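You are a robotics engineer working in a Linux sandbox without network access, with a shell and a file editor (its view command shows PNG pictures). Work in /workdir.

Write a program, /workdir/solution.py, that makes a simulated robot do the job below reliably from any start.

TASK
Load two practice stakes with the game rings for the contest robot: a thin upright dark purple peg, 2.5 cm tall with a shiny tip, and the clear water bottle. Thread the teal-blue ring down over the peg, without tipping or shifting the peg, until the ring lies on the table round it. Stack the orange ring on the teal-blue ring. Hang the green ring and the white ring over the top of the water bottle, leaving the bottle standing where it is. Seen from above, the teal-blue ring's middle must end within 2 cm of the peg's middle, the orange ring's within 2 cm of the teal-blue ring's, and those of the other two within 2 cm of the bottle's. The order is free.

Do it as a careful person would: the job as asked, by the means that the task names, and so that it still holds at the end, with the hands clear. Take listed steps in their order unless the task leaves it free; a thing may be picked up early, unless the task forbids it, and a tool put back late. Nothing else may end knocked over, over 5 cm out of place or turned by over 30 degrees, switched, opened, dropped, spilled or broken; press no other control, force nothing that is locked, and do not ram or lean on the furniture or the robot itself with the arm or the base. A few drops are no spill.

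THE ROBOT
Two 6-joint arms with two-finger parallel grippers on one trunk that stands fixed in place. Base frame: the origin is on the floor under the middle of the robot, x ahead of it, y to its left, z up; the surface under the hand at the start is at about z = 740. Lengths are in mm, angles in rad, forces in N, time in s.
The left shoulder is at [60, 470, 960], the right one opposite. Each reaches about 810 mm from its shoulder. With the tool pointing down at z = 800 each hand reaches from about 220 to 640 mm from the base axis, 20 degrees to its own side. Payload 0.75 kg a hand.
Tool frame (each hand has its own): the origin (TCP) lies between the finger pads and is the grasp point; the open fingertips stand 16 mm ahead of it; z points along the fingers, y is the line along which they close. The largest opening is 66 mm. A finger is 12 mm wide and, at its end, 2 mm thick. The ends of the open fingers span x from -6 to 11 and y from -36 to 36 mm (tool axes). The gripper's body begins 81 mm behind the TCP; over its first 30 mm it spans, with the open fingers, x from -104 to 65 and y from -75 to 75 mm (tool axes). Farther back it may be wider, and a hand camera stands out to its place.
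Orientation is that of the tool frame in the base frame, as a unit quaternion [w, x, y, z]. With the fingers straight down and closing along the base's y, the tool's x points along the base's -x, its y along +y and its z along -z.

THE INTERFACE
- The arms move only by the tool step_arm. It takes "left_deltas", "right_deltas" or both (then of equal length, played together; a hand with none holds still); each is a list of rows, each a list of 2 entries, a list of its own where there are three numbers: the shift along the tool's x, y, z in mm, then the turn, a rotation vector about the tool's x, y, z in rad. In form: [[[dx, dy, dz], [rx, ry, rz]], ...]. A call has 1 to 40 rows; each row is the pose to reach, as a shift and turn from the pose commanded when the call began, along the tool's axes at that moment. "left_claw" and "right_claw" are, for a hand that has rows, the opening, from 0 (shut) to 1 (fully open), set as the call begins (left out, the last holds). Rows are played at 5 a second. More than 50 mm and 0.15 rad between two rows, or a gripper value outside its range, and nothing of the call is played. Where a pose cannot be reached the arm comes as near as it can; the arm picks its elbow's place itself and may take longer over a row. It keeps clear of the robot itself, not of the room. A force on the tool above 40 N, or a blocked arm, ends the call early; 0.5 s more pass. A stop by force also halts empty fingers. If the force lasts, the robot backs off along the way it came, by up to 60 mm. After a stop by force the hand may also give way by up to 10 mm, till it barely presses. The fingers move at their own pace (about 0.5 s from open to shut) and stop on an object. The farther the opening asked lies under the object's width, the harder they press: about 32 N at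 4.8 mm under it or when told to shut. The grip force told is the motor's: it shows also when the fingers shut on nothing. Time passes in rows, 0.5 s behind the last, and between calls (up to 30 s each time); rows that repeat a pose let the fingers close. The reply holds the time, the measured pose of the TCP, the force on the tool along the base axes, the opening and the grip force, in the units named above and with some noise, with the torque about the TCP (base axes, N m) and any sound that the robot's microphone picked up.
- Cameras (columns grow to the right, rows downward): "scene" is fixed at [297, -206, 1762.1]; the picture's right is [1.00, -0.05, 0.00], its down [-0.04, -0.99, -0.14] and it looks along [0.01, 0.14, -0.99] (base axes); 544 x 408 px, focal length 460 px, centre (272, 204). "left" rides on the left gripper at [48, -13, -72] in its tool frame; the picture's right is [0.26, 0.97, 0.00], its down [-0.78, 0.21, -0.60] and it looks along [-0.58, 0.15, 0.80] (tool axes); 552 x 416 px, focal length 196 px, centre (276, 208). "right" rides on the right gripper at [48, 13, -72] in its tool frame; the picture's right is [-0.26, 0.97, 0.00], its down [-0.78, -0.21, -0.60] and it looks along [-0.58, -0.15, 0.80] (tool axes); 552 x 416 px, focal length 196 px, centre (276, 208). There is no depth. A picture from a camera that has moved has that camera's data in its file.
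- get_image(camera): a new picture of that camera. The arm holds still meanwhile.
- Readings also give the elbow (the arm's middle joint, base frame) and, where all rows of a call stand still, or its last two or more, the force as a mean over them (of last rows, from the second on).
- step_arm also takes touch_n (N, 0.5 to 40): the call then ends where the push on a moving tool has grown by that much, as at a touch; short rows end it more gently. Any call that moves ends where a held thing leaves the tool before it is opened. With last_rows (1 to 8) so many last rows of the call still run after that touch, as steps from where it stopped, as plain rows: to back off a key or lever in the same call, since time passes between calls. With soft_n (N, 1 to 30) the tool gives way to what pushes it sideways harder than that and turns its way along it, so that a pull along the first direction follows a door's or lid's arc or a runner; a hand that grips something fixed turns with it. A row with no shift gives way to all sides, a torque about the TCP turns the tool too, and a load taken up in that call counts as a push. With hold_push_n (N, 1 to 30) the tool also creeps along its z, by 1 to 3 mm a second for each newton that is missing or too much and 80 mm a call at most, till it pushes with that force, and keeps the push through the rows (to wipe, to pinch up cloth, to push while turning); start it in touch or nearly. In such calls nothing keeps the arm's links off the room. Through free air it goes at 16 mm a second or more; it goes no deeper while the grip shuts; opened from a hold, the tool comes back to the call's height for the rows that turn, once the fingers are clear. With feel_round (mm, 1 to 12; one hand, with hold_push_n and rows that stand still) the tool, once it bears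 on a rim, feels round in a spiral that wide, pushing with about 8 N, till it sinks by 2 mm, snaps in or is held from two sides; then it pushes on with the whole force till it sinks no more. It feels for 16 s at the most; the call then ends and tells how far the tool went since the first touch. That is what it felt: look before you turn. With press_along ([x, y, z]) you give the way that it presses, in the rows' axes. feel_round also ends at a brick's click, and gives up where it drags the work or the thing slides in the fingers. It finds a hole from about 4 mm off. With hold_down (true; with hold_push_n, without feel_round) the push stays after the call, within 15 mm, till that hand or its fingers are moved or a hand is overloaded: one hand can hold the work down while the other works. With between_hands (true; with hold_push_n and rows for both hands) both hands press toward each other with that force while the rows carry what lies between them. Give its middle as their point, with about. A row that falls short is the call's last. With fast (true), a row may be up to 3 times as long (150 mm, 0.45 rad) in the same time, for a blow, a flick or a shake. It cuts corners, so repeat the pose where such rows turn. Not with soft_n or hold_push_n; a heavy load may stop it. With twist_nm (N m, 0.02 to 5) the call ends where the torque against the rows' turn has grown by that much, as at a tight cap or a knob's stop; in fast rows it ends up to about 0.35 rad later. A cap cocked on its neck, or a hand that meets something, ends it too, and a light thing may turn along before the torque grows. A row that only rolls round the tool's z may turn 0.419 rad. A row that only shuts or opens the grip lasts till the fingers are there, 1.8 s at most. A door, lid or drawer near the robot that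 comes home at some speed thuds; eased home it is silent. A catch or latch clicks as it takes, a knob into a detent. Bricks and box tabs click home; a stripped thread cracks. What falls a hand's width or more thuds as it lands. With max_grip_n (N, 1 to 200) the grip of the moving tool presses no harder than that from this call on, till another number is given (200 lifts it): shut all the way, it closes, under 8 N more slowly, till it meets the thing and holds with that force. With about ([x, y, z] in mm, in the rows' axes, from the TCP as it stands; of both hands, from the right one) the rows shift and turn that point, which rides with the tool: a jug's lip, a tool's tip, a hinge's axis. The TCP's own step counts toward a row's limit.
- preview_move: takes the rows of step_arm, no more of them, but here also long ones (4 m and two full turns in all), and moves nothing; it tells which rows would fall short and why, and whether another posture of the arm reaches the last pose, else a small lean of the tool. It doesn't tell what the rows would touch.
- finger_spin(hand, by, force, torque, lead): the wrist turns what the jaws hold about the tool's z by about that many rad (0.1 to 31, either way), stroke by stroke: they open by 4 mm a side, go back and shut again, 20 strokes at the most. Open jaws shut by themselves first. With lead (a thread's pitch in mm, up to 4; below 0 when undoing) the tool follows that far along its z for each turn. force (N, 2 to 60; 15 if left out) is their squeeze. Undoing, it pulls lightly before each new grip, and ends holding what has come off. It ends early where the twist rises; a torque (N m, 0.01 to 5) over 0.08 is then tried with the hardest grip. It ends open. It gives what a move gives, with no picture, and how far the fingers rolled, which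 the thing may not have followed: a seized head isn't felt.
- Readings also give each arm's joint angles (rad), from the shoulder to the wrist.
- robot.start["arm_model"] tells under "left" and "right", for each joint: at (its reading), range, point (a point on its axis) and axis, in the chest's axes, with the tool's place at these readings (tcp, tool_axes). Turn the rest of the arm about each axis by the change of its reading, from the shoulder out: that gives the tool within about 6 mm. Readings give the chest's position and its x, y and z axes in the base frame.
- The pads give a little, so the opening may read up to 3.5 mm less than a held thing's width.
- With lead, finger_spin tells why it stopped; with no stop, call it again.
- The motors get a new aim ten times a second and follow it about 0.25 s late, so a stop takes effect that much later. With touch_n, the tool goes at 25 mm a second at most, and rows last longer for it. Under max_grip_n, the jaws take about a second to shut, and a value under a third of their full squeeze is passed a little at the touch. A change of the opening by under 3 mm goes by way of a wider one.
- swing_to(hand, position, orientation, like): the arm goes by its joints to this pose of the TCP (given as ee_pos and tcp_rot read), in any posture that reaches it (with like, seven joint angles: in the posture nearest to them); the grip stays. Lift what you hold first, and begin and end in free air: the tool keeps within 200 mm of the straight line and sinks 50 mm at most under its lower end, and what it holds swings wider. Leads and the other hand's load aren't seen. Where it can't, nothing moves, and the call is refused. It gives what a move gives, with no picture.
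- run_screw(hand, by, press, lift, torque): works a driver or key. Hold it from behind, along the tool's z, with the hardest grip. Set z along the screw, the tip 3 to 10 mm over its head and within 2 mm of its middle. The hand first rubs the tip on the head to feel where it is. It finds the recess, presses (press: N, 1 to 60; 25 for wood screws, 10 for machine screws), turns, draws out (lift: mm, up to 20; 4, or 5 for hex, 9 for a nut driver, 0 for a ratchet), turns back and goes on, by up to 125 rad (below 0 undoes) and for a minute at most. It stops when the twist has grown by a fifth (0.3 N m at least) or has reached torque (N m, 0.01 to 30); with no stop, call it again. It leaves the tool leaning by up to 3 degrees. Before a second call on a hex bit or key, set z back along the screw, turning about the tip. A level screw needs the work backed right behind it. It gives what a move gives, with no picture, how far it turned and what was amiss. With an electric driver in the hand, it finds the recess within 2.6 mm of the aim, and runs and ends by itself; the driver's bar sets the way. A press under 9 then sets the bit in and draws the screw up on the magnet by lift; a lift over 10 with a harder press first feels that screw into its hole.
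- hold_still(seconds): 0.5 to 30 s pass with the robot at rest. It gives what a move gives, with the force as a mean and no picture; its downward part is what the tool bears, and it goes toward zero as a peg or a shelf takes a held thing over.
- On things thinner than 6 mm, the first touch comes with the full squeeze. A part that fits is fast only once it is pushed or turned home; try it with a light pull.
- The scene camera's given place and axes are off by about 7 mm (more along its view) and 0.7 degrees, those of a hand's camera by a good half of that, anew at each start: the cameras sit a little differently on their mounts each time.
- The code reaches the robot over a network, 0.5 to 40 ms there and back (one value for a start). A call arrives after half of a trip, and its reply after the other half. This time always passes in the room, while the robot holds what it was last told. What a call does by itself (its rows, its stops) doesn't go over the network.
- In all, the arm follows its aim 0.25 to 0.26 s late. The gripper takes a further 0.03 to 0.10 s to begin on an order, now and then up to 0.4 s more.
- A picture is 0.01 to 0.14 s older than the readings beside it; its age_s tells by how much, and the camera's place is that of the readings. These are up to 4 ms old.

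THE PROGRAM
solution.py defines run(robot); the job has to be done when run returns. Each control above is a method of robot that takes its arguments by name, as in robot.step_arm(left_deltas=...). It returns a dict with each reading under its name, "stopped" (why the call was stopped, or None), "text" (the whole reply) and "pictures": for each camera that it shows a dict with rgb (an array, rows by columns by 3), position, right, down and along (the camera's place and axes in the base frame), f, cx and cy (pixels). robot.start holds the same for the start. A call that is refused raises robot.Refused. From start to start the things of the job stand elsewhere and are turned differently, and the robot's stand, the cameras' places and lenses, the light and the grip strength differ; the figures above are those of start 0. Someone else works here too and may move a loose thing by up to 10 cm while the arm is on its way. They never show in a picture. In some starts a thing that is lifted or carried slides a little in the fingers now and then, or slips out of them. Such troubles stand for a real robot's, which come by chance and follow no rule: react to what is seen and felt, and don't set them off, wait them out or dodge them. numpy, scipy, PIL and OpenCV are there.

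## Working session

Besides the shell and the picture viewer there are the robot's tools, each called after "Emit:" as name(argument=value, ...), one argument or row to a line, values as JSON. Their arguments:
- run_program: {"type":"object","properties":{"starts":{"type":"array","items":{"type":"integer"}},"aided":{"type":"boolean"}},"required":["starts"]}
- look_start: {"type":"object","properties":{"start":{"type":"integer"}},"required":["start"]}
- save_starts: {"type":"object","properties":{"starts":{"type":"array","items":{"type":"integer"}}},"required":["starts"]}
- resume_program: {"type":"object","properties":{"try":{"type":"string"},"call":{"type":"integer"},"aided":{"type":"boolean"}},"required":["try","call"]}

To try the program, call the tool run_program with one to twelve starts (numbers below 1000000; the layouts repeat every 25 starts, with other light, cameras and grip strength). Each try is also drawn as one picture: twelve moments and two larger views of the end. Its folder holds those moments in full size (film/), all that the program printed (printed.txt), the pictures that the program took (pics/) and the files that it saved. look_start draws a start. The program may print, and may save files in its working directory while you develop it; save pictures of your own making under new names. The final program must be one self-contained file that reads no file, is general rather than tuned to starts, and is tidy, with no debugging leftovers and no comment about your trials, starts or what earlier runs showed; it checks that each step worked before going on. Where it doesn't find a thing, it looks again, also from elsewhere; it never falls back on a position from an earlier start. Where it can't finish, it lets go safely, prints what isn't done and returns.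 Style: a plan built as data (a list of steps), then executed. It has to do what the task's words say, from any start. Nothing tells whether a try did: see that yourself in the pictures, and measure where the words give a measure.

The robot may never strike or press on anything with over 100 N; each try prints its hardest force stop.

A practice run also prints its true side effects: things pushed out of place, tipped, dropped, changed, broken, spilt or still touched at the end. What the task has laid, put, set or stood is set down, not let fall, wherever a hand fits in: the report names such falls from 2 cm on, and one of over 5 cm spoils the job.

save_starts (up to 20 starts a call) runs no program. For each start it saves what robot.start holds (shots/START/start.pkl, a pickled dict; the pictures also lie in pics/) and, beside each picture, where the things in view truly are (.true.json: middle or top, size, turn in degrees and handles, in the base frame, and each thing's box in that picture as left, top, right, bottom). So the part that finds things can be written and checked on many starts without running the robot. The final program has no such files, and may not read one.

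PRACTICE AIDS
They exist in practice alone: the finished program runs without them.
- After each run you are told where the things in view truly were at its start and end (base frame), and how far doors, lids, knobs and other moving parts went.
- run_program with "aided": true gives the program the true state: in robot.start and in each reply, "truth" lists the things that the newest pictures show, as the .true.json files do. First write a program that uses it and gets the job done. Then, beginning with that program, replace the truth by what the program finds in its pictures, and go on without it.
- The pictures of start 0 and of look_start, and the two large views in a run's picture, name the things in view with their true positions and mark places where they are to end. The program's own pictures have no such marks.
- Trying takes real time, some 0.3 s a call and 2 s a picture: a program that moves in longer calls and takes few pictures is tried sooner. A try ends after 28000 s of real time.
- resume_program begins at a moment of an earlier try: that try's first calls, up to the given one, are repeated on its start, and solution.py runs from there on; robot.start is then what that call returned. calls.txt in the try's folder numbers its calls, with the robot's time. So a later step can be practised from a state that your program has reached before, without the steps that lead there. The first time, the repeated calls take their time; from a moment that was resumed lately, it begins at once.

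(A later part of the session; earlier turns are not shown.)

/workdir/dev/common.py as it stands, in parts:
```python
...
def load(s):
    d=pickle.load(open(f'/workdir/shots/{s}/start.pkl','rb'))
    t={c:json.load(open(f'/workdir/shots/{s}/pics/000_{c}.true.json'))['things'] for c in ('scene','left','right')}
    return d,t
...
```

Emit:
run_program(
  starts=[100,101,102,103,105,107,109],
  aided=true,
)

```text
start 100: the program ran to its end; ended at 247 s after 147 calls; force stops 0; side effects: none; picture: runs/012_start100/film.png
truly, at the start (base frame, mm): game ring middle [436.0, 226.0, 753.0], turned 7.0 degrees; side table top [560.0, 20.0, 740.0], turned -90.0 degrees; game ring middle [262.0, 257.0, 753.0], turned -99.0 degrees; game ring middle [296.0, -331.0, 753.0], turned -67.0 degrees; water bottle middle [506.0, -6.0, 846.0], turned 116.0 degrees; game ring middle [328.0, -61.0, 753.0], turned 70.0 degrees; stepped spacer stack middle [343.0, 112.0, 752.0], turned -90.0 degrees; lid middle [506.0, -6.0, 950.0], turned 116.0 degrees
truly, at the end (base frame, mm): game ring middle [334.0, 97.0, 753.0], turned 30.0 degrees; side table top [560.0, 20.0, 740.0], turned -90.0 degrees; game ring middle [334.0, 99.0, 779.0], turned -19.0 degrees; game ring middle [506.0, -7.0, 897.0], turned 60.0 degrees; water bottle middle [506.0, -6.0, 846.0], turned 116.0 degrees; game ring middle [505.0, -7.0, 923.0], turned 8.0 degrees; stepped spacer stack middle [335.0, 97.0, 752.0], turned -97.0 degrees; outlet tester middle [296.0, -491.0, 753.0], turned -60.0 degrees; build log middle [400.0, 480.0, 746.0], turned -90.0 degrees; sponge middle [450.0, -389.0, 756.0]; lift stick middle [426.0, -713.0, 797.0], turned to -0.0 degrees (shut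 -24.0, open 24.0)
truly, parts that move: vice jaw slides from 0 (shut) to 80 (open) mm: 0 at the start, 0 to 0 on the way, 0 at the end; lift stick turns from -24 (shut) to 24 (open) degrees: -0 at the start, -0 to -0 on the way, -0 at the end; desk lamp switch slides from 0 (shut) to 2 (open) mm: -0 at the start, -0 to -0 on the way, -0 at the end; surface cleaner trigger turns from 0 (shut) to 20 (open) degrees: -0 at the start, -0 to -0 on the way, -0 at the end
Trouble: injected slip
Trouble: injected slip
All four rings are on their stakes.

start 101: the program ran to its end; ended at 322 s after 173 calls; force stops 0; side effects: none; picture: runs/012_start101/film.png
truly, at the start (base frame, mm): game ring middle [393.0, 306.0, 753.0], turned -134.0 degrees; side table top [560.0, 20.0, 740.0], turned -90.0 degrees; game ring middle [312.0, 103.0, 753.0], turned 154.0 degrees; game ring middle [383.0, -273.0, 753.0], turned 69.0 degrees; water bottle middle [567.0, -284.0, 846.0], turned 134.0 degrees; game ring middle [328.0, -96.0, 753.0], turned 105.0 degrees; stepped spacer stack middle [517.0, -32.0, 752.0], turned -90.0 degrees; lid middle [567.0, -284.0, 950.0], turned 134.0 degrees; surface cleaner trigger middle [730.0, -211.0, 965.0], turned to -0.0 degrees (shut 0.0, open 20.0)
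truly, at the end (base frame, mm): game ring middle [517.0, -34.0, 753.0], turned 26.0 degrees; side table top [560.0, 20.0, 740.0], turned -90.0 degrees; game ring middle [520.0, -33.0, 779.0], turned 166.0 degrees; game ring middle [568.0, -284.0, 895.0], turned -121.0 degrees; water bottle middle [567.0, -284.0, 846.0], turned 134.0 degrees; game ring middle [571.0, -286.0, 921.0], turned -154.0 degrees; stepped spacer stack middle [517.0, -32.0, 752.0], turned -90.0 degrees; lid middle [567.0, -284.0, 950.0], turned 134.0 degrees; outlet tester middle [296.0, -491.0, 753.0], turned -60.0 degrees; build log middle [400.0, 480.0, 746.0], turned -90.0 degrees; sponge middle [488.0, -470.0, 756.0]; vice jaw middle [190.0, 750.0, 810.0], slid to 0.0 (shut 0.0, open 80.0); lift stick middle [426.0, -713.0, 797.0], turned to -0.0 degrees (shut -24.0, open 24.0)
truly, parts that move: surface cleaner trigger turns from 0 (shut) to 20 (open) degrees: -0 at the start, -0 to -0 on the way, -0 at the end; vice jaw slides from 0 (shut) to 80 (open) mm: 0 at the start, 0 to 0 on the way, 0 at the end; lift stick turns from -24 (shut) to 24 (open) degrees: -0 at the start, -0 to -0 on the way, -0 at the end; desk lamp switch slides from 0 (shut) to 2 (open) mm: -0 at the start, -0 to -0 on the way, -0 at the end; drive stick turns from -24 (shut) to 24 (open) degrees: 0 at the start, 0 to 0 on the way, 0 at the end
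Trouble: injected slip
Trouble: injected slip
All four rings are on their stakes.

start 102: the program ran to its end; ended at 212 s after 115 calls; force stops 0; side effects: none; picture: runs/012_start102/film.png
truly, at the start (base frame, mm): game ring middle [469.0, 300.0, 753.0], turned -85.0 degrees; side table top [560.0, 70.0, 740.0], turned -90.0 degrees; game ring middle [275.0, 266.0, 753.0], turned -50.0 degrees; game ring middle [276.0, -302.0, 753.0], turned -98.0 degrees; water bottle middle [601.0, -182.0, 846.0], turned 35.0 degrees; game ring middle [358.0, -103.0, 753.0], turned 5.0 degrees; lid middle [601.0, -182.0, 950.0], turned 35.0 degrees
truly, at the end (base frame, mm): game ring middle [490.0, 79.0, 753.0], turned 135.0 degrees; side table top [560.0, 70.0, 740.0], turned -90.0 degrees; game ring middle [491.0, 81.0, 779.0], turned 131.0 degrees; game ring middle [601.0, -182.0, 897.0], turned 42.0 degrees; water bottle middle [601.0, -182.0, 846.0], turned 35.0 degrees; game ring middle [600.0, -183.0, 923.0], turned -153.0 degrees; stepped spacer stack middle [488.0, 78.0, 752.0], turned -90.0 degrees; outlet tester middle [296.0, -441.0, 753.0], turned -60.0 degrees; lift stick middle [426.0, -663.0, 797.0], turned to -0.0 degrees (shut -24.0, open 24.0); sponge middle [450.0, -450.0, 756.0]; build log middle [400.0, 530.0, 746.0], turned -90.0 degrees
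truly, parts that move: lift stick turns from -24 (shut) to 24 (open) degrees: -0 at the start, -0 to -0 on the way, -0 at the end; drive stick turns from -24 (shut) to 24 (open) degrees: 0 at the start, 0 to 0 on the way, 0 at the end; surface cleaner trigger turns from 0 (shut) to 20 (open) degrees: -0 at the start, -0 to -0 on the way, -0 at the end; desk lamp switch slides from 0 (shut) to 2 (open) mm: -0 at the start, -0 to -0 on the way, -0 at the end
All four rings are on their stakes.

start 103: the program ran to its end; ended at 284 s after 155 calls; force stops 0; side effects: none; picture: runs/012_start103/film.png
truly, at the start (base frame, mm): game ring middle [459.0, 184.0, 753.0], turned -69.0 degrees; side table top [560.0, 20.0, 740.0], turned -90.0 degrees; game ring middle [275.0, 126.0, 753.0], turned -153.0 degrees; game ring middle [291.0, -266.0, 753.0], turned -83.0 degrees; water bottle middle [606.0, -189.0, 846.0], turned 44.0 degrees; game ring middle [300.0, -61.0, 753.0], turned -30.0 degrees; stepped spacer stack middle [529.0, 81.0, 752.0], turned -90.0 degrees; lid middle [606.0, -189.0, 950.0], turned 44.0 degrees
truly, at the end (base frame, mm): game ring middle [530.0, 81.0, 753.0], turned -179.0 degrees; side table top [560.0, 20.0, 740.0], turned -90.0 degrees; game ring middle [532.0, 81.0, 779.0], turned 42.0 degrees; game ring middle [607.0, -189.0, 895.0], turned 58.0 degrees; water bottle middle [607.0, -189.0, 846.0], turned 43.0 degrees; game ring middle [604.0, -189.0, 921.0], turned 154.0 degrees; stepped spacer stack middle [529.0, 81.0, 752.0], turned -90.0 degrees; outlet tester middle [296.0, -491.0, 753.0], turned -60.0 degrees; build log middle [400.0, 480.0, 746.0], turned -90.0 degrees; sponge middle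 [490.0, -470.0, 756.0]; lift stick middle [426.0, -713.0, 797.0], turned to -0.0 degrees (shut -24.0, open 24.0)
truly, parts that move: vice jaw slides from 0 (shut) to 80 (open) mm: 0 at the start, 0 to 0 on the way, 0 at the end; lift stick turns from -24 (shut) to 24 (open) degrees: -0 at the start, -0 to -0 on the way, -0 at the end; surface cleaner trigger turns from 0 (shut) to 20 (open) degrees: -0 at the start, -0 to -0 on the way, -0 at the end; desk lamp switch slides from 0 (shut) to 2 (open) mm: -0 at the start, -0 to -0 on the way, -0 at the end
Trouble: injected slip
Trouble: injected slip
All four rings are on their stakes.

start 105: the program ran to its end; ended at 309 s after 179 calls; force stops 0; side effects: none; picture: runs/012_start105/film.png
truly, at the start (base frame, mm): game ring middle [461.0, 348.0, 753.0], turned 97.0 degrees; side table top [560.0, 70.0, 740.0], turned -90.0 degrees; game ring middle [269.0, 330.0, 753.0], turned 166.0 degrees; game ring middle [318.0, -311.0, 753.0], turned -159.0 degrees; water bottle middle [486.0, -5.0, 846.0], turned 18.0 degrees; game ring middle [303.0, -21.0, 753.0], turned -41.0 degrees; stepped spacer stack middle [335.0, 146.0, 752.0], turned -90.0 degrees; lid middle [486.0, -5.0, 950.0], turned 18.0 degrees
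truly, at the end (base frame, mm): game ring middle [333.0, 146.0, 753.0], turned 110.0 degrees; side table top [560.0, 70.0, 740.0], turned -90.0 degrees; game ring middle [333.0, 146.0, 779.0], turned 127.0 degrees; game ring middle [486.0, -5.0, 897.0], turned 42.0 degrees; water bottle middle [486.0, -5.0, 846.0], turned 18.0 degrees; game ring middle [486.0, -3.0, 923.0], turned -21.0 degrees; stepped spacer stack middle [335.0, 146.0, 752.0], turned -90.0 degrees; outlet tester middle [296.0, -441.0, 753.0], turned -60.0 degrees; build log middle [400.0, 530.0, 746.0], turned -90.0 degrees; lift stick middle [426.0, -663.0, 797.0], turned to -0.0 degrees (shut -24.0, open 24.0); sponge middle [450.0, -328.0, 756.0]
truly, parts that move: lift stick turns from -24 (shut) to 24 (open) degrees: -0 at the start, -0 to -0 on the way, -0 at the end; drive stick turns from -24 (shut) to 24 (open) degrees: 0 at the start, 0 to 0 on the way, 0 at the end; desk lamp switch slides from 0 (shut) to 2 (open) mm: -0 at the start, -0 to -0 on the way, -0 at the end; surface cleaner trigger turns from 0 (shut) to 20 (open) degrees: -0 at the start, -0 to -0 on the way, -0 at the end
Trouble: the peg is not to be seen where it was
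Trouble: the water bottle is not to be seen where it was
All four rings are on their stakes.

start 107: the program ran to its end; ended at 192 s after 111 calls; force stops 0; side effects: none; picture: runs/012_start107/film.png
truly, at the start (base frame, mm): game ring middle [487.0, 309.0, 753.0], turned -95.0 degrees; side table top [560.0, 20.0, 740.0], turned -90.0 degrees; game ring middle [252.0, 218.0, 753.0], turned 102.0 degrees; game ring middle [420.0, -311.0, 753.0], turned 53.0 degrees; water bottle middle [507.0, -102.0, 846.0], turned -27.0 degrees; game ring middle [287.0, -101.0, 753.0], turned 18.0 degrees; stepped spacer stack middle [373.0, 68.0, 752.0], turned -90.0 degrees; lid middle [507.0, -102.0, 950.0], turned -27.0 degrees; build log middle [400.0, 480.0, 746.0], turned -90.0 degrees
truly, at the end (base frame, mm): game ring middle [376.0, 67.0, 753.0], turned -156.0 degrees; side table top [560.0, 20.0, 740.0], turned -90.0 degrees; game ring middle [376.0, 69.0, 779.0], turned 22.0 degrees; game ring middle [507.0, -102.0, 895.0], turned -102.0 degrees; water bottle middle [507.0, -102.0, 846.0], turned -27.0 degrees; game ring middle [506.0, -105.0, 921.0], turned -149.0 degrees; stepped spacer stack middle [373.0, 68.0, 752.0], turned -90.0 degrees; outlet tester middle [296.0, -491.0, 753.0], turned -60.0 degrees; sponge middle [407.0, -470.0, 756.0]; build log middle [400.0, 480.0, 746.0], turned -90.0 degrees; vice jaw middle [190.0, 750.0, 810.0], slid to 0.0 (shut 0.0, open 80.0); lift stick middle [426.0, -713.0, 797.0], turned to -0.0 degrees (shut -24.0, open 24.0)
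truly, parts that move: vice jaw slides from 0 (shut) to 80 (open) mm: 0 at the start, 0 to 0 on the way, 0 at the end; lift stick turns from -24 (shut) to 24 (open) degrees: -0 at the start, -0 to -0 on the way, -0 at the end; desk lamp switch slides from 0 (shut) to 2 (open) mm: -0 at the start, -0 to -0 on the way, -0 at the end; surface cleaner trigger turns from 0 (shut) to 20 (open) degrees: -0 at the start, -0 to -0 on the way, -0 at the end
All four rings are on their stakes.

start 109: the program ran to its end; ended at 305 s after 162 calls; force stops 0; side effects: none; picture: runs/012_start109/film.png
truly, at the start (base frame, mm): game ring middle [456.0, 348.0, 753.0], turned -171.0 degrees; side table top [560.0, 70.0, 740.0], turned -90.0 degrees; game ring middle [263.0, 309.0, 753.0], turned 121.0 degrees; game ring middle [286.0, -226.0, 753.0], turned 144.0 degrees; water bottle middle [397.0, -64.0, 846.0], turned 115.0 degrees; game ring middle [357.0, 101.0, 753.0], turned -49.0 degrees; stepped spacer stack middle [551.0, 181.0, 752.0], turned -90.0 degrees; lid middle [397.0, -64.0, 950.0], turned 114.0 degrees
truly, at the end (base frame, mm): game ring middle [543.0, 184.0, 753.0], turned -7.0 degrees; side table top [560.0, 70.0, 740.0], turned -90.0 degrees; game ring middle [548.0, 185.0, 779.0], turned 0.0 degrees; game ring middle [397.0, -64.0, 895.0], turned 40.0 degrees; water bottle middle [397.0, -64.0, 846.0], turned 115.0 degrees; game ring middle [398.0, -63.0, 921.0], turned 134.0 degrees; stepped spacer stack middle [551.0, 181.0, 752.0], turned -90.0 degrees; outlet tester middle [296.0, -441.0, 753.0], turned -60.0 degrees; build log middle [400.0, 530.0, 746.0], turned -90.0 degrees; lift stick middle [426.0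, -663.0, 797.0], turned to -0.0 degrees (shut -24.0, open 24.0); sponge middle [450.0, -321.0, 756.0]
truly, parts that move: lift stick turns from -24 (shut) to 24 (open) degrees: -0 at the start, -0 to -0 on the way, -0 at the end; surface cleaner trigger turns from 0 (shut) to 20 (open) degrees: -0 at the start, -0 to -0 on the way, -0 at the end; desk lamp switch slides from 0 (shut) to 2 (open) mm: -0 at the start, -0 to -0 on the way, -0 at the end; drive stick turns from -24 (shut) to 24 (open) degrees: 0 at the start, 0 to 0 on the way, 0 at the end
Trouble: injected slip
Trouble: the left hand cannot reach [572. 101. 818.]
Trouble: injected slip
All four rings are on their stakes.
```

```bash
cd /workdir/dev && python audit.py 012 && grep -n "FAULT\|peg d\|TROUBLE\|teal d\|choose" ../runs/012_start100/trace.txt | sed -n 8,30p | cut -c1-150; python - <<'EOF'
import pickle
s,L=pickle.load(open('/workdir/runs/012_start100/log.pkl','rb')); last=None
for i,(k,kw,r) in enumerate(L):
    for t in r.get('truth') or []:
        if t['name'][:3]=='ste' and t['centre']!=last: last=t['centre']; print(i+1,k,last)
EOF
```

```text
012_start100 clear 0 err 8.4 heldshare 0.87 thread 3.4 19:FAULT drop teal, 21:T, 25:anew teal, 89:FAULT drop green, 91:T, 95:anew green
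012_start101 clear 0 err 5.7 heldshare 0.81 thread 15.8 48:FAULT drop orange, 50:T, 54:anew orange, 54:cost 6.57, 97:chi32 r bottle, 97:anew bottle, 100:chi24 r bottle, 125:FAULT drop white, 127:T, 144:anew white, 165:chi25 r bottle
012_start102 clear 3 err 6.6 heldshare 0.86 thread 4.4 
012_start103 clear 0 err 4.5 heldshare 0.81 thread 3.5 49:FAULT drop orange, 51:T, 55:anew orange, 55:cost 7.69, 59:chi76 r orange, 59:chi75 r orange, 59:anew orange^, 121:FAULT drop white, 123:T, 127:anew white
012_start105 clear 1 err 6.5 heldshare 0.86 thread 4.3 17:FAULT stake ['peg'], 25:T, 63:FAULT early ['orange'], 68:chi697 l orange, 68:anew orange, 104:FAULT stake ['bottle'], 113:T, 117:anew bottle, 148:FAULT early ['white'], 153:chi940 l white, 153:anew white
012_start107 clear 3 err 4.7 heldshare 0.82 thread 3.2 23:slide 2mm/5d
012_start109 clear -7 err 5.3 heldshare 0.81 thread 4.9 47:FAULT drop orange, 49:T, 53:anew orange, 53:cost 6.21, 57:chi62 l orange, 57:chi62 l orange, 57:anew orange^, 57:T, 100:FAULT drop white, 102:T, 106:anew white, 134:cost 7.09, 150:slide 5mm/5d
46:[11]   l teal d141 s0.97 n95 chi0 [439.4 225.  752.9] off [ 3.4 -1.   0.2]
47:[11]   l peg d205 s0.90 n1 chi4 [342.5 111.2 740.4] off [-0.5 -0.8  0.9]
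50:[13]   l teal d112 s0.98 n88 chi0 [438.8 224.  752.7] off [ 2.8 -2.  -0. ]
51:[13]   l peg d188 s0.90 n1 chi2 [343.  110.  740.6] off [ 0.  -2.   1.1]
54:[15]   l teal d106 s0.99 n85 chi0 [439.2 224.3 752.6] off [ 3.2 -1.7 -0.1]
55:[15]   l peg d185 s0.90 n1 chi1 [343.1 109.4 740.7] off [ 0.1 -2.6  1.2]
61:[19] FAULT drop teal [391.8 133.2 850.2]
62:[21] TROUBLE injected slip
68:[25]   s teal d1075 s0.80 n96 chi0 [378.6 171.3 752.7] off [ 3.6 -0.7 -0. ]
72:[25]  choose teal 1.64 ('left', array([  0. , -23.4, -52.3]))
74:[28]   l teal d197 s0.97 n115 chi0 [379.  172.2 752.6] off [ 4.   0.2 -0.1]
77:[30]   l teal d143 s0.88 n89 chi0 [378.9 172.1 752.6] off [ 3.9  0.1 -0.1]
80:[32]   l teal d113 s0.94 n84 chi0 [378.8 172.  752.6] off [ 3.8 -0.  -0.1]
83:[34]   l teal d106 s0.93 n82 chi0 [378.7 172.  752.6] off [ 3.7 -0.  -0.1]
90:[39]   l peg d188 s0.90 n1 chi12 [340.3 106.  740.5] off [5.3 9.  1. ]
96:[43]   l peg d144 s0.90 n1 chi9 [339.6 104.8 740.7] off [4.6 7.8 1.2]
101:[45]   l peg d121 s0.90 n1 chi1 [339.6 104.5 740.8] off [4.6 7.5 1.3]
106:[47]   l peg d117 s0.90 n1 chi2 [338.9 104.3 740.9] off [3.9 7.3 1.4]
110:[51]   l teal d175 s0.93 n110 chi1 [341.  104.  752.4] off [ 7.   7.  -0.3]
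111:[51]   l peg d185 s0.90 n1 chi1 [339.2 103.4 740.9] off [4.2 6.4 1.4]
115:[51]  choose orange 0.99 ('left', array([  0. , -23.4, -52.3]))
133:[65]   l teal d173 s0.89 n101 chi0 [340.  103.  752.4] off [ 6.   6.  -0.3]
134:[65]   l peg d185 s0.90 n1 chi1 [339.7 103.5 741.1] off [4.7 6.5 1.6]
1 step_arm [343.0, 112.0, 752.0]
20 step_arm [335.0, 97.0, 752.0]
```

View /workdir/runs/012_start100/film.png

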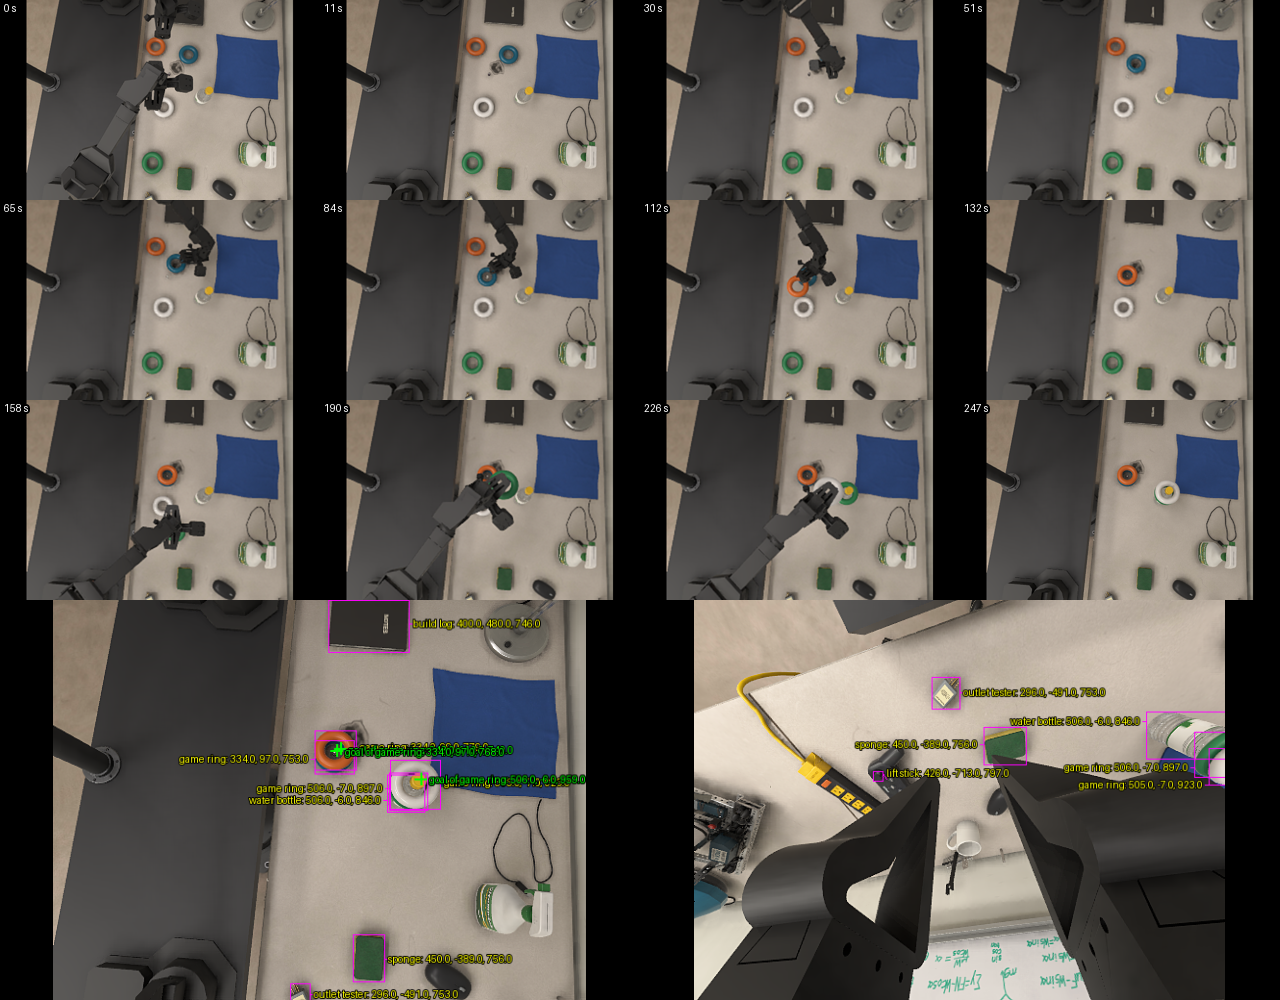

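```bash
cd /workdir && ls dev && wc -l dev/p*.py && cat dev/build.sh && cat dev/p0_head.py && cat dev/p1_vision.py
```

```text
audit.py
build.sh
colours.py
common.py
dbg.py
explore1.py
faults.py
fingerfit.py
h.png
h1.png
h2.png
kin.py
lib.py
looks_008_start0.pkl
looks_008_start7.pkl
looks_009_start1.pkl
looks_009_start10.pkl
looks_009_start18.pkl
looks_009_start21.pkl
looks_009_start4.pkl
looks_009_start6.pkl
m0.png
m1.png
m2.png
obs_006_start11.pkl
obs_006_start7.pkl
old
p0_head.py
p1_vision.py
p2_arm.py
p3_room.py
p4_job.py
pegdata.py
pegf.pkl
pv.pkl
replay.py
sheet.py
show.py
t_band.py
t_bare.py
t_bias.py
t_dims.py
t_err.py
t_err2.py
t_h.py
t_hole.py
t_lag.py
t_mask.py
t_park.py
t_peg.py
t_peg2.py
t_peg3.py
t_peg4.py
t_peg5.py
t_pegview.py
t_pegview2.py
t_plan.py
t_prof.py
t_rings.py
t_start.py
t_teal.py
t_tip.py
views.pkl
   70 dev/p0_head.py
  405 dev/p1_vision.py
  322 dev/p2_arm.py
  220 dev/p3_room.py
  410 dev/p4_job.py
   25 dev/pegdata.py
 1452 total
#!/bin/bash
# build.sh [final]: dev build keeps the #DBG lines and records all calls
cd /workdir/dev
cat p[0-9]_*.py dbg.py > lib.py
if [ "$1" = final ]; then cat p[0-9]_*.py | grep -v "#DBG" > ../solution.py; elif [ "$1" = faults ]; then cat lib.py faults.py > ../solution.py; else cp lib.py ../solution.py; fi
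"""Load the two practice stakes (a peg and a water bottle) with the four game rings.

A ring is pinched across its tube, one finger in its hole, with the hand leaning outward so
that the inner finger leaves the hole free for the stake. The arms' own readings are only
rough, so every picture goes into one filter that tracks both the places of the things and
the errors of the joints, and every close approach is steered by the hand camera.
Lengths are in mm and angles in rad.
"""

from collections import namedtuple
from itertools import islice, product

import cv2
import numpy as np
from scipy.spatial.distance import cdist
from scipy.spatial.transform import Rotation

UP = np.array([0.0, 0.0, 1.0])

TABLE = 740.0
WORK_AREA = np.array([[170.0, -620.0], [740.0, 620.0]])
RING_RADIUS = 38.1  # of the tube's middle line
TUBE_RADIUS = 12.7
PEG_RADIUS, PEG_HEIGHT, PEG_TIP = 6.0, 25.0, 23.5
BOTTLE_RADIUS, BOTTLE_HEIGHT = 32.0, 216.0
LID_RADIUS, LID_HEIGHT = 15.7, 18.0
FINGERTIP = 16.0  # ahead of the TCP
FULL_GAP = 66.0
GAMMA = 1.6

# Hue in degrees and its tolerance.
COLOURS = {"teal": (200.0, 10.0), "orange": (21.0, 10.0), "green": (147.0, 14.0), "lid": (47.0, 11.0)}
RINGS = ("teal", "orange", "green", "white")
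TITLES = {"bottle": "water bottle", "peg": "peg", "teal": "teal-blue ring", "orange": "orange ring",
          "green": "green ring", "white": "white ring"}

# The height of each thing's mark while it is on the table. The marks are the top of the
# bottle's lid, the foot of the peg and the middle of a ring.
LEVELS = {"bottle": TABLE + BOTTLE_HEIGHT, "peg": TABLE, **dict.fromkeys(RINGS, TABLE + TUBE_RADIUS)}


def unit(v):
    return v / np.linalg.norm(v, axis=-1, keepdims=True)


def turn(rotvec):
    return Rotation.from_rotvec(rotvec).as_matrix()


def turn_between(a, b):
    """The least rotation that takes the direction a to the direction b."""
    axis = np.cross(a, b)
    sine = np.linalg.norm(axis)
    return turn(axis * np.arctan2(sine, a @ b) / max(sine, 1e-12))


def ramp(value, low, high):
    return np.clip((value - low) / (high - low), 0.0, 1.0)


def circle(count, normal=UP):
    """Unit vectors evenly spread round a normal."""
    angles = np.arange(count) * 2 * np.pi / count
    flat = np.column_stack([np.cos(angles), np.sin(angles), np.zeros(count)])
    return flat @ turn_between(UP, normal).T


def apart(a, b):
    """Distance as seen from above."""
    return np.linalg.norm((a - b)[..., :2], axis=-1)


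# ------------------------------------------------------------------------------ seeing

Ring = namedtuple("Ring", "centre normal")
Fit = namedtuple("Fit", "value share count covariance")


def sample(image, pixels):
    """Values of an image at sub-pixel places, zero outside it."""
    grid = np.clip(pixels, -9.0, 9e3).astype(np.float32).reshape(len(pixels), -1, 2)
    values = cv2.remap(image, grid, None, cv2.INTER_LINEAR)
    return values.reshape(pixels.shape[:-1] + image.shape[2:])


class View:
    """A picture, balanced so that the table is a neutral 1, and the place of its camera."""

    def __init__(self, picture, origin=None, axes=None):
        raw = picture["rgb"].astype(np.float32)
        top, bottom = raw.max(2), raw.min(2)
        table = (top > 0.62 * np.percentile(top, 90)) & (bottom > 0.67 * top) & (top < 250)
        raw /= np.median(raw[table], 0) if table.any() else 170.0
        self.rgb = cv2.GaussianBlur(raw, (0, 0), 0.7)
        self.light = cv2.GaussianBlur(raw ** GAMMA, (0, 0), 0.7)
        self.hue, self.saturation, self.value = cv2.split(cv2.cvtColor(self.rgb, cv2.COLOR_RGB2HSV))
        self.origin = np.array(picture["position"] if origin is None else origin, float)
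        self.axes = np.array([picture[k] for k in ("right", "down", "along")] if axes is None else axes)
        self.focal = picture["f"]
        self.middle = np.array([picture["cx"], picture["cy"]]) - 0.5
        self.clear = np.ones_like(self.value)

    def project(self, points, origin=None, axes=None):
        origin = self.origin if origin is None else origin
        local = (points - origin) @ (self.axes if axes is None else axes).T
        return self.middle + self.focal * local[..., :2] / np.maximum(local[..., 2:], 1.0)

    def shows(self, points, margin=0):
        """Whether points lie in the picture, or at most some pixels beyond its border."""
        inside = np.abs(self.project(points) - self.middle) < self.middle + margin
        return inside.all(-1) & ((points - self.origin) @ self.axes[2] > 40)

    def clear_share(self, points):
        """The share of some points that are in the picture and not behind anything known."""
        return (sample(self.clear, self.project(points)[None])[0] * self.shows(points)).mean()

    def rays(self, pixels):
        flat = (np.asarray(pixels, float) - self.middle) / self.focal
        return unit(np.concatenate([flat, np.ones_like(flat[..., :1])], -1) @ self.axes)

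    def on_level(self, pixel, height):
        """Where the ray of a pixel comes down to a height."""
        ray = self.rays(pixel)
        return self.origin + ray * (height - self.origin[2]) / min(ray[2], -1e-3)

    def pixels_per_mm(self, point):
        return self.focal / max((point - self.origin) @ self.axes[2], 1.0)

    def hide(self, points, margin=2):
        """Mark the convex hull of some points as blocking the sight."""
        hull = cv2.convexHull(np.round(np.clip(self.project(points), -9e3, 9e3)).astype(np.int32))
        cv2.fillConvexPoly(self.clear, hull, 0.0)
        cv2.polylines(self.clear, [hull], True, 0.0, 2 * margin)

    def hide_balls(self, middles, radii):
        for middle, radius in zip(middles, np.broadcast_to(radii, len(middles))):
            if (middle - self.origin) @ self.axes[2] > radius:
                self.hide(middle + radius * circle(12, unit(middle - self.origin)))

    def hide_ring(self, ring):
        self.hide_balls(ring.centre + RING_RADIUS * circle(36, ring.normal), TUBE_RADIUS + 0.7)

    def likeness(self, name):
        """From 0 to 1 for each pixel: has it the colour of this thing?"""
        if name == "white":
            return ramp(self.value, 0.6, 0.8) * ramp(self.saturation, 0.32, 0.24)
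        hue, tolerance = COLOURS[name]
        return (ramp(np.abs(self.hue - hue), 1.3 * tolerance, 0.8 * tolerance)
                * ramp(self.saturation, 0.25, 0.42) * ramp(self.value, 0.12, 0.22))


def find_edges(image, pixels, normals, reach, least):
    """Offsets along the normals of the steepest fall (in a colour image: the steepest change)."""
    steps = np.arange(-reach - 1.0, reach + 1.1, 0.5)
    profile = sample(image, pixels[:, None] + steps[:, None] * normals[:, None])
    fall = profile[:, :-2] - profile[:, 2:]
    if fall.ndim == 3:
        fall = np.linalg.norm(fall, axis=2)
    steps = steps[1:-1]
    rows = np.arange(len(pixels))
    best = (fall * (1 - 0.4 * (steps / reach) ** 2))[:, 1:-1].argmax(1) + 1
    before, peak, after = (fall[rows, best + k] for k in (-1, 0, 1))
    shift = np.clip(0.5 * (before - after) / np.minimum(before - 2 * peak + after, -1e-9), -1, 1)
    return steps[best] + 0.5 * shift, peak > least


def fit_outline(view, image, outline, slack, reaches, least, own=None):
    """Fit the parameters of an outline to the edges in an image.

    outline(x) gives pixels, outward normals and which of them the shape itself leaves in sight;
    slack tells how far each parameter may be from zero; own marks pixels of the shape's colour.
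    """
    slack = np.asarray(slack, float)
    x = np.zeros(len(slack))
    for reach in reaches:
        pixels, normals, usable = outline(x)
        for side in (-2.0, 0.0, 2.0):
            usable = usable & (sample(view.clear, pixels + side * normals) > 0.9)
        offsets, found = find_edges(image, pixels, normals, reach, least)
        edges = pixels + offsets[:, None] * normals
        found &= usable & (sample(view.clear, edges + normals) > 0.9)
        if own is not None:
            found &= sample(own, edges - 2.0 * normals) > 0.4

        def misses(trial):
            return ((edges - outline(trial)[0]) * normals).sum(1)

        nudges = np.diag(slack * 1e-3)
        slope = np.column_stack([(offsets - misses(x + d)) / d.sum() for d in nudges])
        step = np.zeros_like(x)
        for scale in np.geomspace(reach, max(0.2 * reach, 0.5), 5):
            weights = found / (1 + ((offsets - slope @ step) / scale) ** 2) ** 2
            knowledge = slope.T @ (weights[:, None] * slope) + np.diag(slack ** -2)
            step = np.linalg.solve(knowledge, slope.T @ (weights * offsets) - x / slack ** 2)
        x = x + step
    count = int((found & (np.abs(misses(x)) < 0.5 * reaches[-1])).sum())
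    return Fit(x, count / max(usable.sum(), 1), count, np.linalg.inv(knowledge))


def finger_edges(gap):
    """Points on the fingertips' outline in tool axes, and the way that it runs at each."""
    edges = [((12.8, 13.0, -9.0), (7.5, 2.6, FINGERTIP), np.linspace(0.0, 0.9, 14)),
             ((7.5, 0.0, FINGERTIP), (-2.0, 0.0, FINGERTIP), np.linspace(0.25, 0.75, 6)),
             ((-2.0, 0.0, FINGERTIP), (-16.3, 3.9, -24.0), np.linspace(0.08, 1.0, 14))]
    points, ways = [], []
    for side in (-1, 1):
        for begin, end, shares in edges:
            begin, end = ((np.array(p) + [0, gap / 2, 0]) * [1, side, 1] for p in (begin, end))
            points.append(begin + shares[:, None] * (end - begin))
            ways.append(np.tile(unit(begin - end) * side, (len(shares), 1)))
    return np.vstack(points), np.vstack(ways)


def finger_hulls(gap):
    """Corners in tool axes of hulls that cover the fingers' blades and their carriers."""
    blade = [(7.5, 0, 16), (7.5, 2.7, 16), (-2, 0, 16), (19.5, 26, -38), (-33, 8, -68), (-33, 40, -68)]
    carrier = [(x, y, z) for x, z in ((15.5, -29), (20, -42), (20, -60), (-33, -68)) for y in (20, 48)]
    return [(np.array(hull) + [0, gap / 2, 0]) * [1, side, 1] for hull in (blade, carrier) for side in (-1, 1)]


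def find_mount(view, gap):
    """Fit the place of a hand camera to the fingertips; the view is given in tool axes."""
    points, ways = finger_edges(gap)

    def outline_from(origin, axes):
        pixels = view.project(points, origin, axes)
        along = unit(view.project(points + 0.1 * ways, origin, axes) - pixels)
        return pixels, along[..., ::-1] * [1, -1]

    steps = np.arange(-8.0, 8.1, 2.0)
    shifts = np.stack(np.meshgrid(steps, steps, np.arange(-18.0, 18.1, 2.0)), -1).reshape(-1, 3)
    origins = view.origin + shifts @ view.axes
    pixels, normals = outline_from(origins[:, None], view.axes)
    capped = np.minimum(view.value, 0.7)
    contrast = (sample(capped, pixels + 3 * normals) - sample(capped, pixels - 3 * normals)).mean(1)
    rough = origins[contrast.argmax()]

    def place(x):
        return rough + x[:3], view.axes @ turn(x[3:])

    def outline(x):
        return *outline_from(*place(x)), np.ones(len(points), bool)

    fit = fit_outline(view, -view.light.max(2), outline, [20] * 3 + [0.012] * 3, (6, 4, 3, 2), 0.04)
    return fit._replace(value=place(fit.value))


def ring_outline(view, ring, count=60):
    """The outer and the inner outline of a torus."""
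    spokes = circle(count, ring.normal)
    line = ring.centre + RING_RADIUS * spokes
    sight = line - view.origin
    radial, axial = (sight * spokes).sum(1), sight @ ring.normal
    facing = np.arctan2(axial, radial)
    aside = np.arccos(np.clip(-TUBE_RADIUS / np.hypot(radial, axial), -1, 1))
    angles = np.concatenate([facing + aside, facing - aside])[:, None]
    outward = np.cos(angles) * np.tile(spokes, (2, 1)) + np.sin(angles) * ring.normal
    points = np.tile(line, (2, 1)) + TUBE_RADIUS * outward
    pixels = view.project(points)
    rays = unit(points + 1.5 * outward - view.origin)
    gaps = np.sqrt(np.maximum((sight ** 2).sum(1) - (rays @ sight.T) ** 2, 0)).min(1)
    normals = outward @ view.axes[:2].T
    return pixels, unit(normals), gaps > TUBE_RADIUS + 0.5


def fit_ring(view, name, guess, shift, tilt, reach):
    """Fit a ring near a guess; shift (three numbers) and tilt tell how far off that may be."""
    across = circle(4, guess.normal)[:2]

    def ring(x):
        return Ring(guess.centre + x[:3], unit(guess.normal + x[3:5] @ across))

    def outline(x):
        pixels, normals, usable = ring_outline(view, ring(x))
        return pixels + x[5] * normals, normals, usable  # x[5]: blur makes a ring look thinner

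    scale = view.pixels_per_mm(guess.centre)
    pale = ramp(view.value, 0.4, 0.55) * ramp(view.saturation, 0.4, 0.3)
    own = cv2.dilate(pale if name == "white" else view.likeness(name), None, iterations=int(2 * scale))
    reaches = np.geomspace(max(3.0, reach * scale), max(2.0, 1.5 * scale), 6)
    fit = fit_outline(view, view.light, outline, [*shift, tilt, tilt, 0.3], reaches, 0.03, own)
    return fit._replace(value=ring(fit.value))


def ring_scores(view, name, centres):
    """How much the picture looks like a flat ring at each of many places, from 0 to 1."""
    spokes = circle(20)
    pixels = {radius: view.project(centres[:, None] + radius * spokes) for radius in (9.0, RING_RADIUS, 58.0, 66.0)}
    like = view.likeness(name)
    evidence = sample(like, pixels[RING_RADIUS])
    if name == "white":
        hole, tube, *beside = (sample(np.ascontiguousarray(view.rgb[..., 2]), at) for at in pixels.values())
        evidence *= ramp(tube - np.minimum(*beside), 0.04, 0.2) * ramp(tube - hole, 0.04, 0.2) * ramp(tube, 0.9, 1.05)
    else:
        evidence *= (1 - sample(like, pixels[66.0])) * (1 - 0.7 * sample(like, pixels[9.0]))
    clear = sample(view.clear, pixels[RING_RADIUS])
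    return (evidence * clear).sum(1) / np.maximum(clear.sum(1), 0.7 * len(spokes))


def find_ring(view, name, expected=None):
    """Look for a ring where it is expected and, unless that place is out of sight, all over the table."""

    def fit_near(ring):
        far = np.linalg.norm(ring.centre - view.origin) > 600
        return fit_ring(view, name, ring, (30, 30, 0.5 if far else 30), 0.02 if far else 0.2, 9.0)

    fits = []
    if expected is not None and view.shows(expected.centre, 40):
        fit = fit_near(expected)
        if fit.share > 0.8 and fit.count >= 30:
            return fit
        if fit.share > 0.6 and fit.count >= 45 and np.linalg.norm(fit.value.centre - expected.centre) < 12:
            fits.append(fit)
    if expected is not None and view.clear_share(expected.centre + RING_RADIUS * circle(20)) < 0.5:
        return fits[0] if fits else None
    xs, ys = (np.arange(low, high, 6.0) for low, high in WORK_AREA.T)
    centres = np.stack(np.meshgrid(xs, ys, [LEVELS[name]]), -1).reshape(-1, 3)
    centres = centres[view.shows(centres)]
    scores = ring_scores(view, name, centres) if len(centres) else np.zeros(1)
    share, count = (0.8, 60) if name == "white" else (0.6, 45)  # stains can look like the white ring
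    for _ in range(3):
        if scores.max() > 0.4:
            centre = centres[scores.argmax()]
            scores[apart(centres, centre) < 30] = 0
            fit = fit_near(Ring(centre, UP))
            if fit.share > share and fit.count >= count:
                fits.append(fit)
    return max(fits, key=lambda fit: fit.count, default=None)


def blobs(mask):
    """Area and middle pixel of each connected patch."""
    _, _, stats, middles = cv2.connectedComponentsWithStats(mask.astype(np.uint8))
    return zip(stats[1:, cv2.CC_STAT_AREA], middles[1:])


def in_play(point):
    return np.all((WORK_AREA[0] < point[:2]) & (point[:2] < WORK_AREA[1]))


def rims(*radius_and_height):
    """Points on level circles round the vertical axis."""
    return np.vstack([radius * circle(60) + height * UP for radius, height in radius_and_height])


LID = rims((LID_RADIUS - 1.5, 0.0), (LID_RADIUS - 0.6, -1.2), (LID_RADIUS, -12.0), (LID_RADIUS, -LID_HEIGHT))
BOTTLE = rims((20.0, -47.0), (BOTTLE_RADIUS - 2, -90.0), (BOTTLE_RADIUS - 2, -BOTTLE_HEIGHT))
PEG = rims((PEG_RADIUS, 0.0), (PEG_RADIUS - 0.5, 9.0), (4.2, PEG_HEIGHT - 2), (2.5, PEG_HEIGHT))


def silhouette(view, points, count=48):
    """Points spread evenly along the outline of a convex body, its normals there, and its area."""
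    pixels = view.project(points).astype(np.float32)
    hull = cv2.convexHull(pixels, returnPoints=False)[:, 0]
    loop = np.append(hull, hull[0])
    sides = np.diff(pixels[loop], axis=0)
    lengths = np.append(0, np.cumsum(np.linalg.norm(sides, axis=1)))
    spots = (np.arange(count) + 0.5) / count * lengths[-1]
    spread = np.column_stack([np.interp(spots, lengths, points[loop, axis]) for axis in range(3)])
    normals = unit(sides[np.searchsorted(lengths, spots) - 1][:, ::-1] * [1, -1])
    return spread, normals, cv2.contourArea(pixels[hull])


def fit_body(view, image, shape, guess, shift, reach, own=None):
    """Fit the place of an upright convex body near a guess."""
    points, normals, _ = silhouette(view, guess + shape)
    scale = view.pixels_per_mm(guess)
    reaches = np.geomspace(max(3.0, reach * scale), max(2.0, 1.5 * scale), 5)
    fit = fit_outline(view, image, lambda x: (view.project(points + x), normals, np.ones(len(points), bool)),
                      shift, reaches, 0.04, own)
    return fit._replace(value=guess + fit.value)


def find_lid(view, expected=None):
    """Look for the middle of the top of the bottle's lid."""
    like = view.likeness("lid")
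    guesses = [expected] if expected is not None and view.shows(expected) else []
    for area, pixel in blobs(like * view.clear > 0.5):
        top = view.on_level(pixel, LEVELS["bottle"] - LID_HEIGHT / 2) + UP * LID_HEIGHT / 2
        if area >= 25 and in_play(top) and view.shows(top) and 0.4 < area / silhouette(view, top + LID)[2] < 1.7:
            guesses.append(top)
    yellow = view.light @ np.float32([0.5, 0.5, -1.0])
    fits = [fit_body(view, yellow, LID, top, (30, 30, 0.5 if apart(top, view.origin) > 400 else 15), 7.0, like)
            for top in guesses]
    fits = [fit for fit in fits if fit.share > 0.7 and fit.count >= 14]
    return max(fits, key=lambda fit: fit.count, default=None)


def shows_lid(view, top):
    """Whether the lid's colour covers a good part of the place where its top should be."""
    return sample(view.likeness("lid"), view.project(top + rims((6, 0), (12, 0)))[None]).mean() > 0.25


def peg_score(view, foot):
    """How much the picture shows a small dark purple thing standing alone at a place."""
    points, normals, _ = silhouette(view, foot + PEG, 24)
    edge = view.project(points)
    body = np.vstack([edge + share * (edge.mean(0) - edge) for share in (0.15, 0.5)])
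    around = np.vstack([edge + (1.5 + mm * view.pixels_per_mm(foot)) * normals for mm in (3, 8, 14)])
    around = around[sample(view.clear, around) > 0.9]
    if len(around) < 30:
        return 0.0
    dark = np.percentile(sample(view.value, body), 20)
    dim, usual = np.percentile(sample(view.value, around), (6, 60))
    purple = np.percentile(sample(view.rgb, body) @ [0.5, -1.0, 0.5], 75)
    return (dim - dark) / max(usual, 0.8) * (0.6 + 0.4 * ramp(purple, 0.005, 0.03))


def peg_hunches(view):
    """Places where the peg may stand, as (score, foot), the likeliest first."""
    found = []
    for limit in (0.6, 0.42, 0.28):
        dark = cv2.morphologyEx(((view.value < limit) * view.clear).astype(np.uint8), cv2.MORPH_CLOSE, None)
        for area, pixel in blobs(dark):
            foot = view.on_level(pixel, TABLE + 0.4 * PEG_HEIGHT) - 0.4 * PEG_HEIGHT * UP
            if area >= 4 and in_play(foot) and view.shows(foot):
                size = area / max(silhouette(view, foot + PEG)[2], 1.0)
                if 0.25 < size < 1.7:
                    in_sight = sample(view.clear, pixel + 1.3 * np.sqrt(area) * circle(12)[None, :, :2]).mean()
                    found.append((peg_score(view, foot) * (1 - 0.3 * abs(np.log(size))) * in_sight, foot))
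    found = sorted((item for item in found if item[0] > 0.05), key=lambda item: -item[0])
    return [item for k, item in enumerate(found) if all(apart(item[1], other[1]) > 15 for other in found[:k])]


def peg_marks(view, feet):
    """For many places seen from close by: the evidence for a shiny tip on a dark purple body, and its contrast."""
    tip, body = rims((2.2, PEG_TIP))[::6], rims((4.6, 4), (4.8, 10), (2.8, 16))[::5]
    tips, bodies, arounds = (view.project(feet[:, None] + shape) for shape in (tip, body, rims((10, 24), (11, 8))[::6]))
    sight = (view.origin - feet)[:, None]
    beside_tip = np.linalg.norm(body[:, :2] + (PEG_TIP - body[:, 2:]) * sight[..., :2] / sight[..., 2:], axis=2) > 4.5

    def on_body(image):
        return (sample(image, bodies) * beside_tip).sum(1) / beside_tip.sum(1)

    shine, dark = sample(view.value, tips).mean(1) + 1e-3, on_body(view.value)
    dim, bright = np.percentile(sample(view.value, arounds), (10, 85), axis=1)
    tint = view.rgb @ np.float32([0.5, -1.0, 0.5])
    purple = on_body(tint) - np.median(sample(tint, arounds), axis=1)
    stands_out = np.max([dim - dark, shine - bright, 2.5 * purple], 0)
    in_sight = np.minimum(sample(view.clear, tips).min(1), on_body(view.clear))
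    grey = 0.35 - sample(view.saturation, tips).mean(1)
    evidence = [(1 - dark / shine) / 0.3, stands_out / 0.13, (purple + 0.005) / 0.02, (0.8 - dark) / 0.25,
                (shine - 0.3) / 0.25, grey / 0.15, (in_sight - 0.7) / 0.11]
    return np.min(evidence, 0), shine - dark


def find_peg(view, expected=None):
    """Look for the foot of the peg from close by: at its place and, if that is in plain sight, round about."""

    def search(middle, radius, step, least):
        steps = np.arange(-radius, radius + 0.1, step)
        feet = np.append(middle[:2], TABLE) + np.stack(np.meshgrid(steps, steps, [0.0]), -1).reshape(-1, 3)
        feet = feet[view.shows(feet + 12 * UP, -12) & (np.linalg.norm(feet - view.origin, axis=1) < 280)]
        if not len(feet):
            return None
        evidence, contrast = peg_marks(view, feet)
        best = np.where(evidence > max(least, 0.75 * evidence.max()), contrast, 0).argmax()
        return Fit(feet[best], 0.9, 1, 0.3 * np.eye(3)) if evidence.max() > least else None

    if expected is None:
        return search(view.origin, 170.0, 2.0, 0.9)
    fit = search(expected, 30.0, 1.0, 0.65)
    if fit is None and view.clear_share(expected + PEG) > 0.95:
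        fit = search(expected, 130.0, 2.0, 0.85)
    return fit


def bare_spots(view):
    """Places where the table is bare and a ring could lie."""
    xs, ys = np.arange(270.0, 560.0, 40.0), np.arange(-300.0, 301.0, 40.0)
    spots = np.stack(np.meshgrid(xs, ys, [TABLE]), -1).reshape(-1, 3)
    rough = cv2.morphologyEx(view.value, cv2.MORPH_GRADIENT, None)
    bare = view.clear * (view.value > 0.6) * (view.saturation < 0.25) * (rough < 0.13)
    disc = rims(*((radius, 0) for radius in (8, 22, 36, 50, 66)))
    return spots[sample(bare, view.project(spots[:, None] + disc)).mean(1) > 0.99] + TUBE_RADIUS * UP
```

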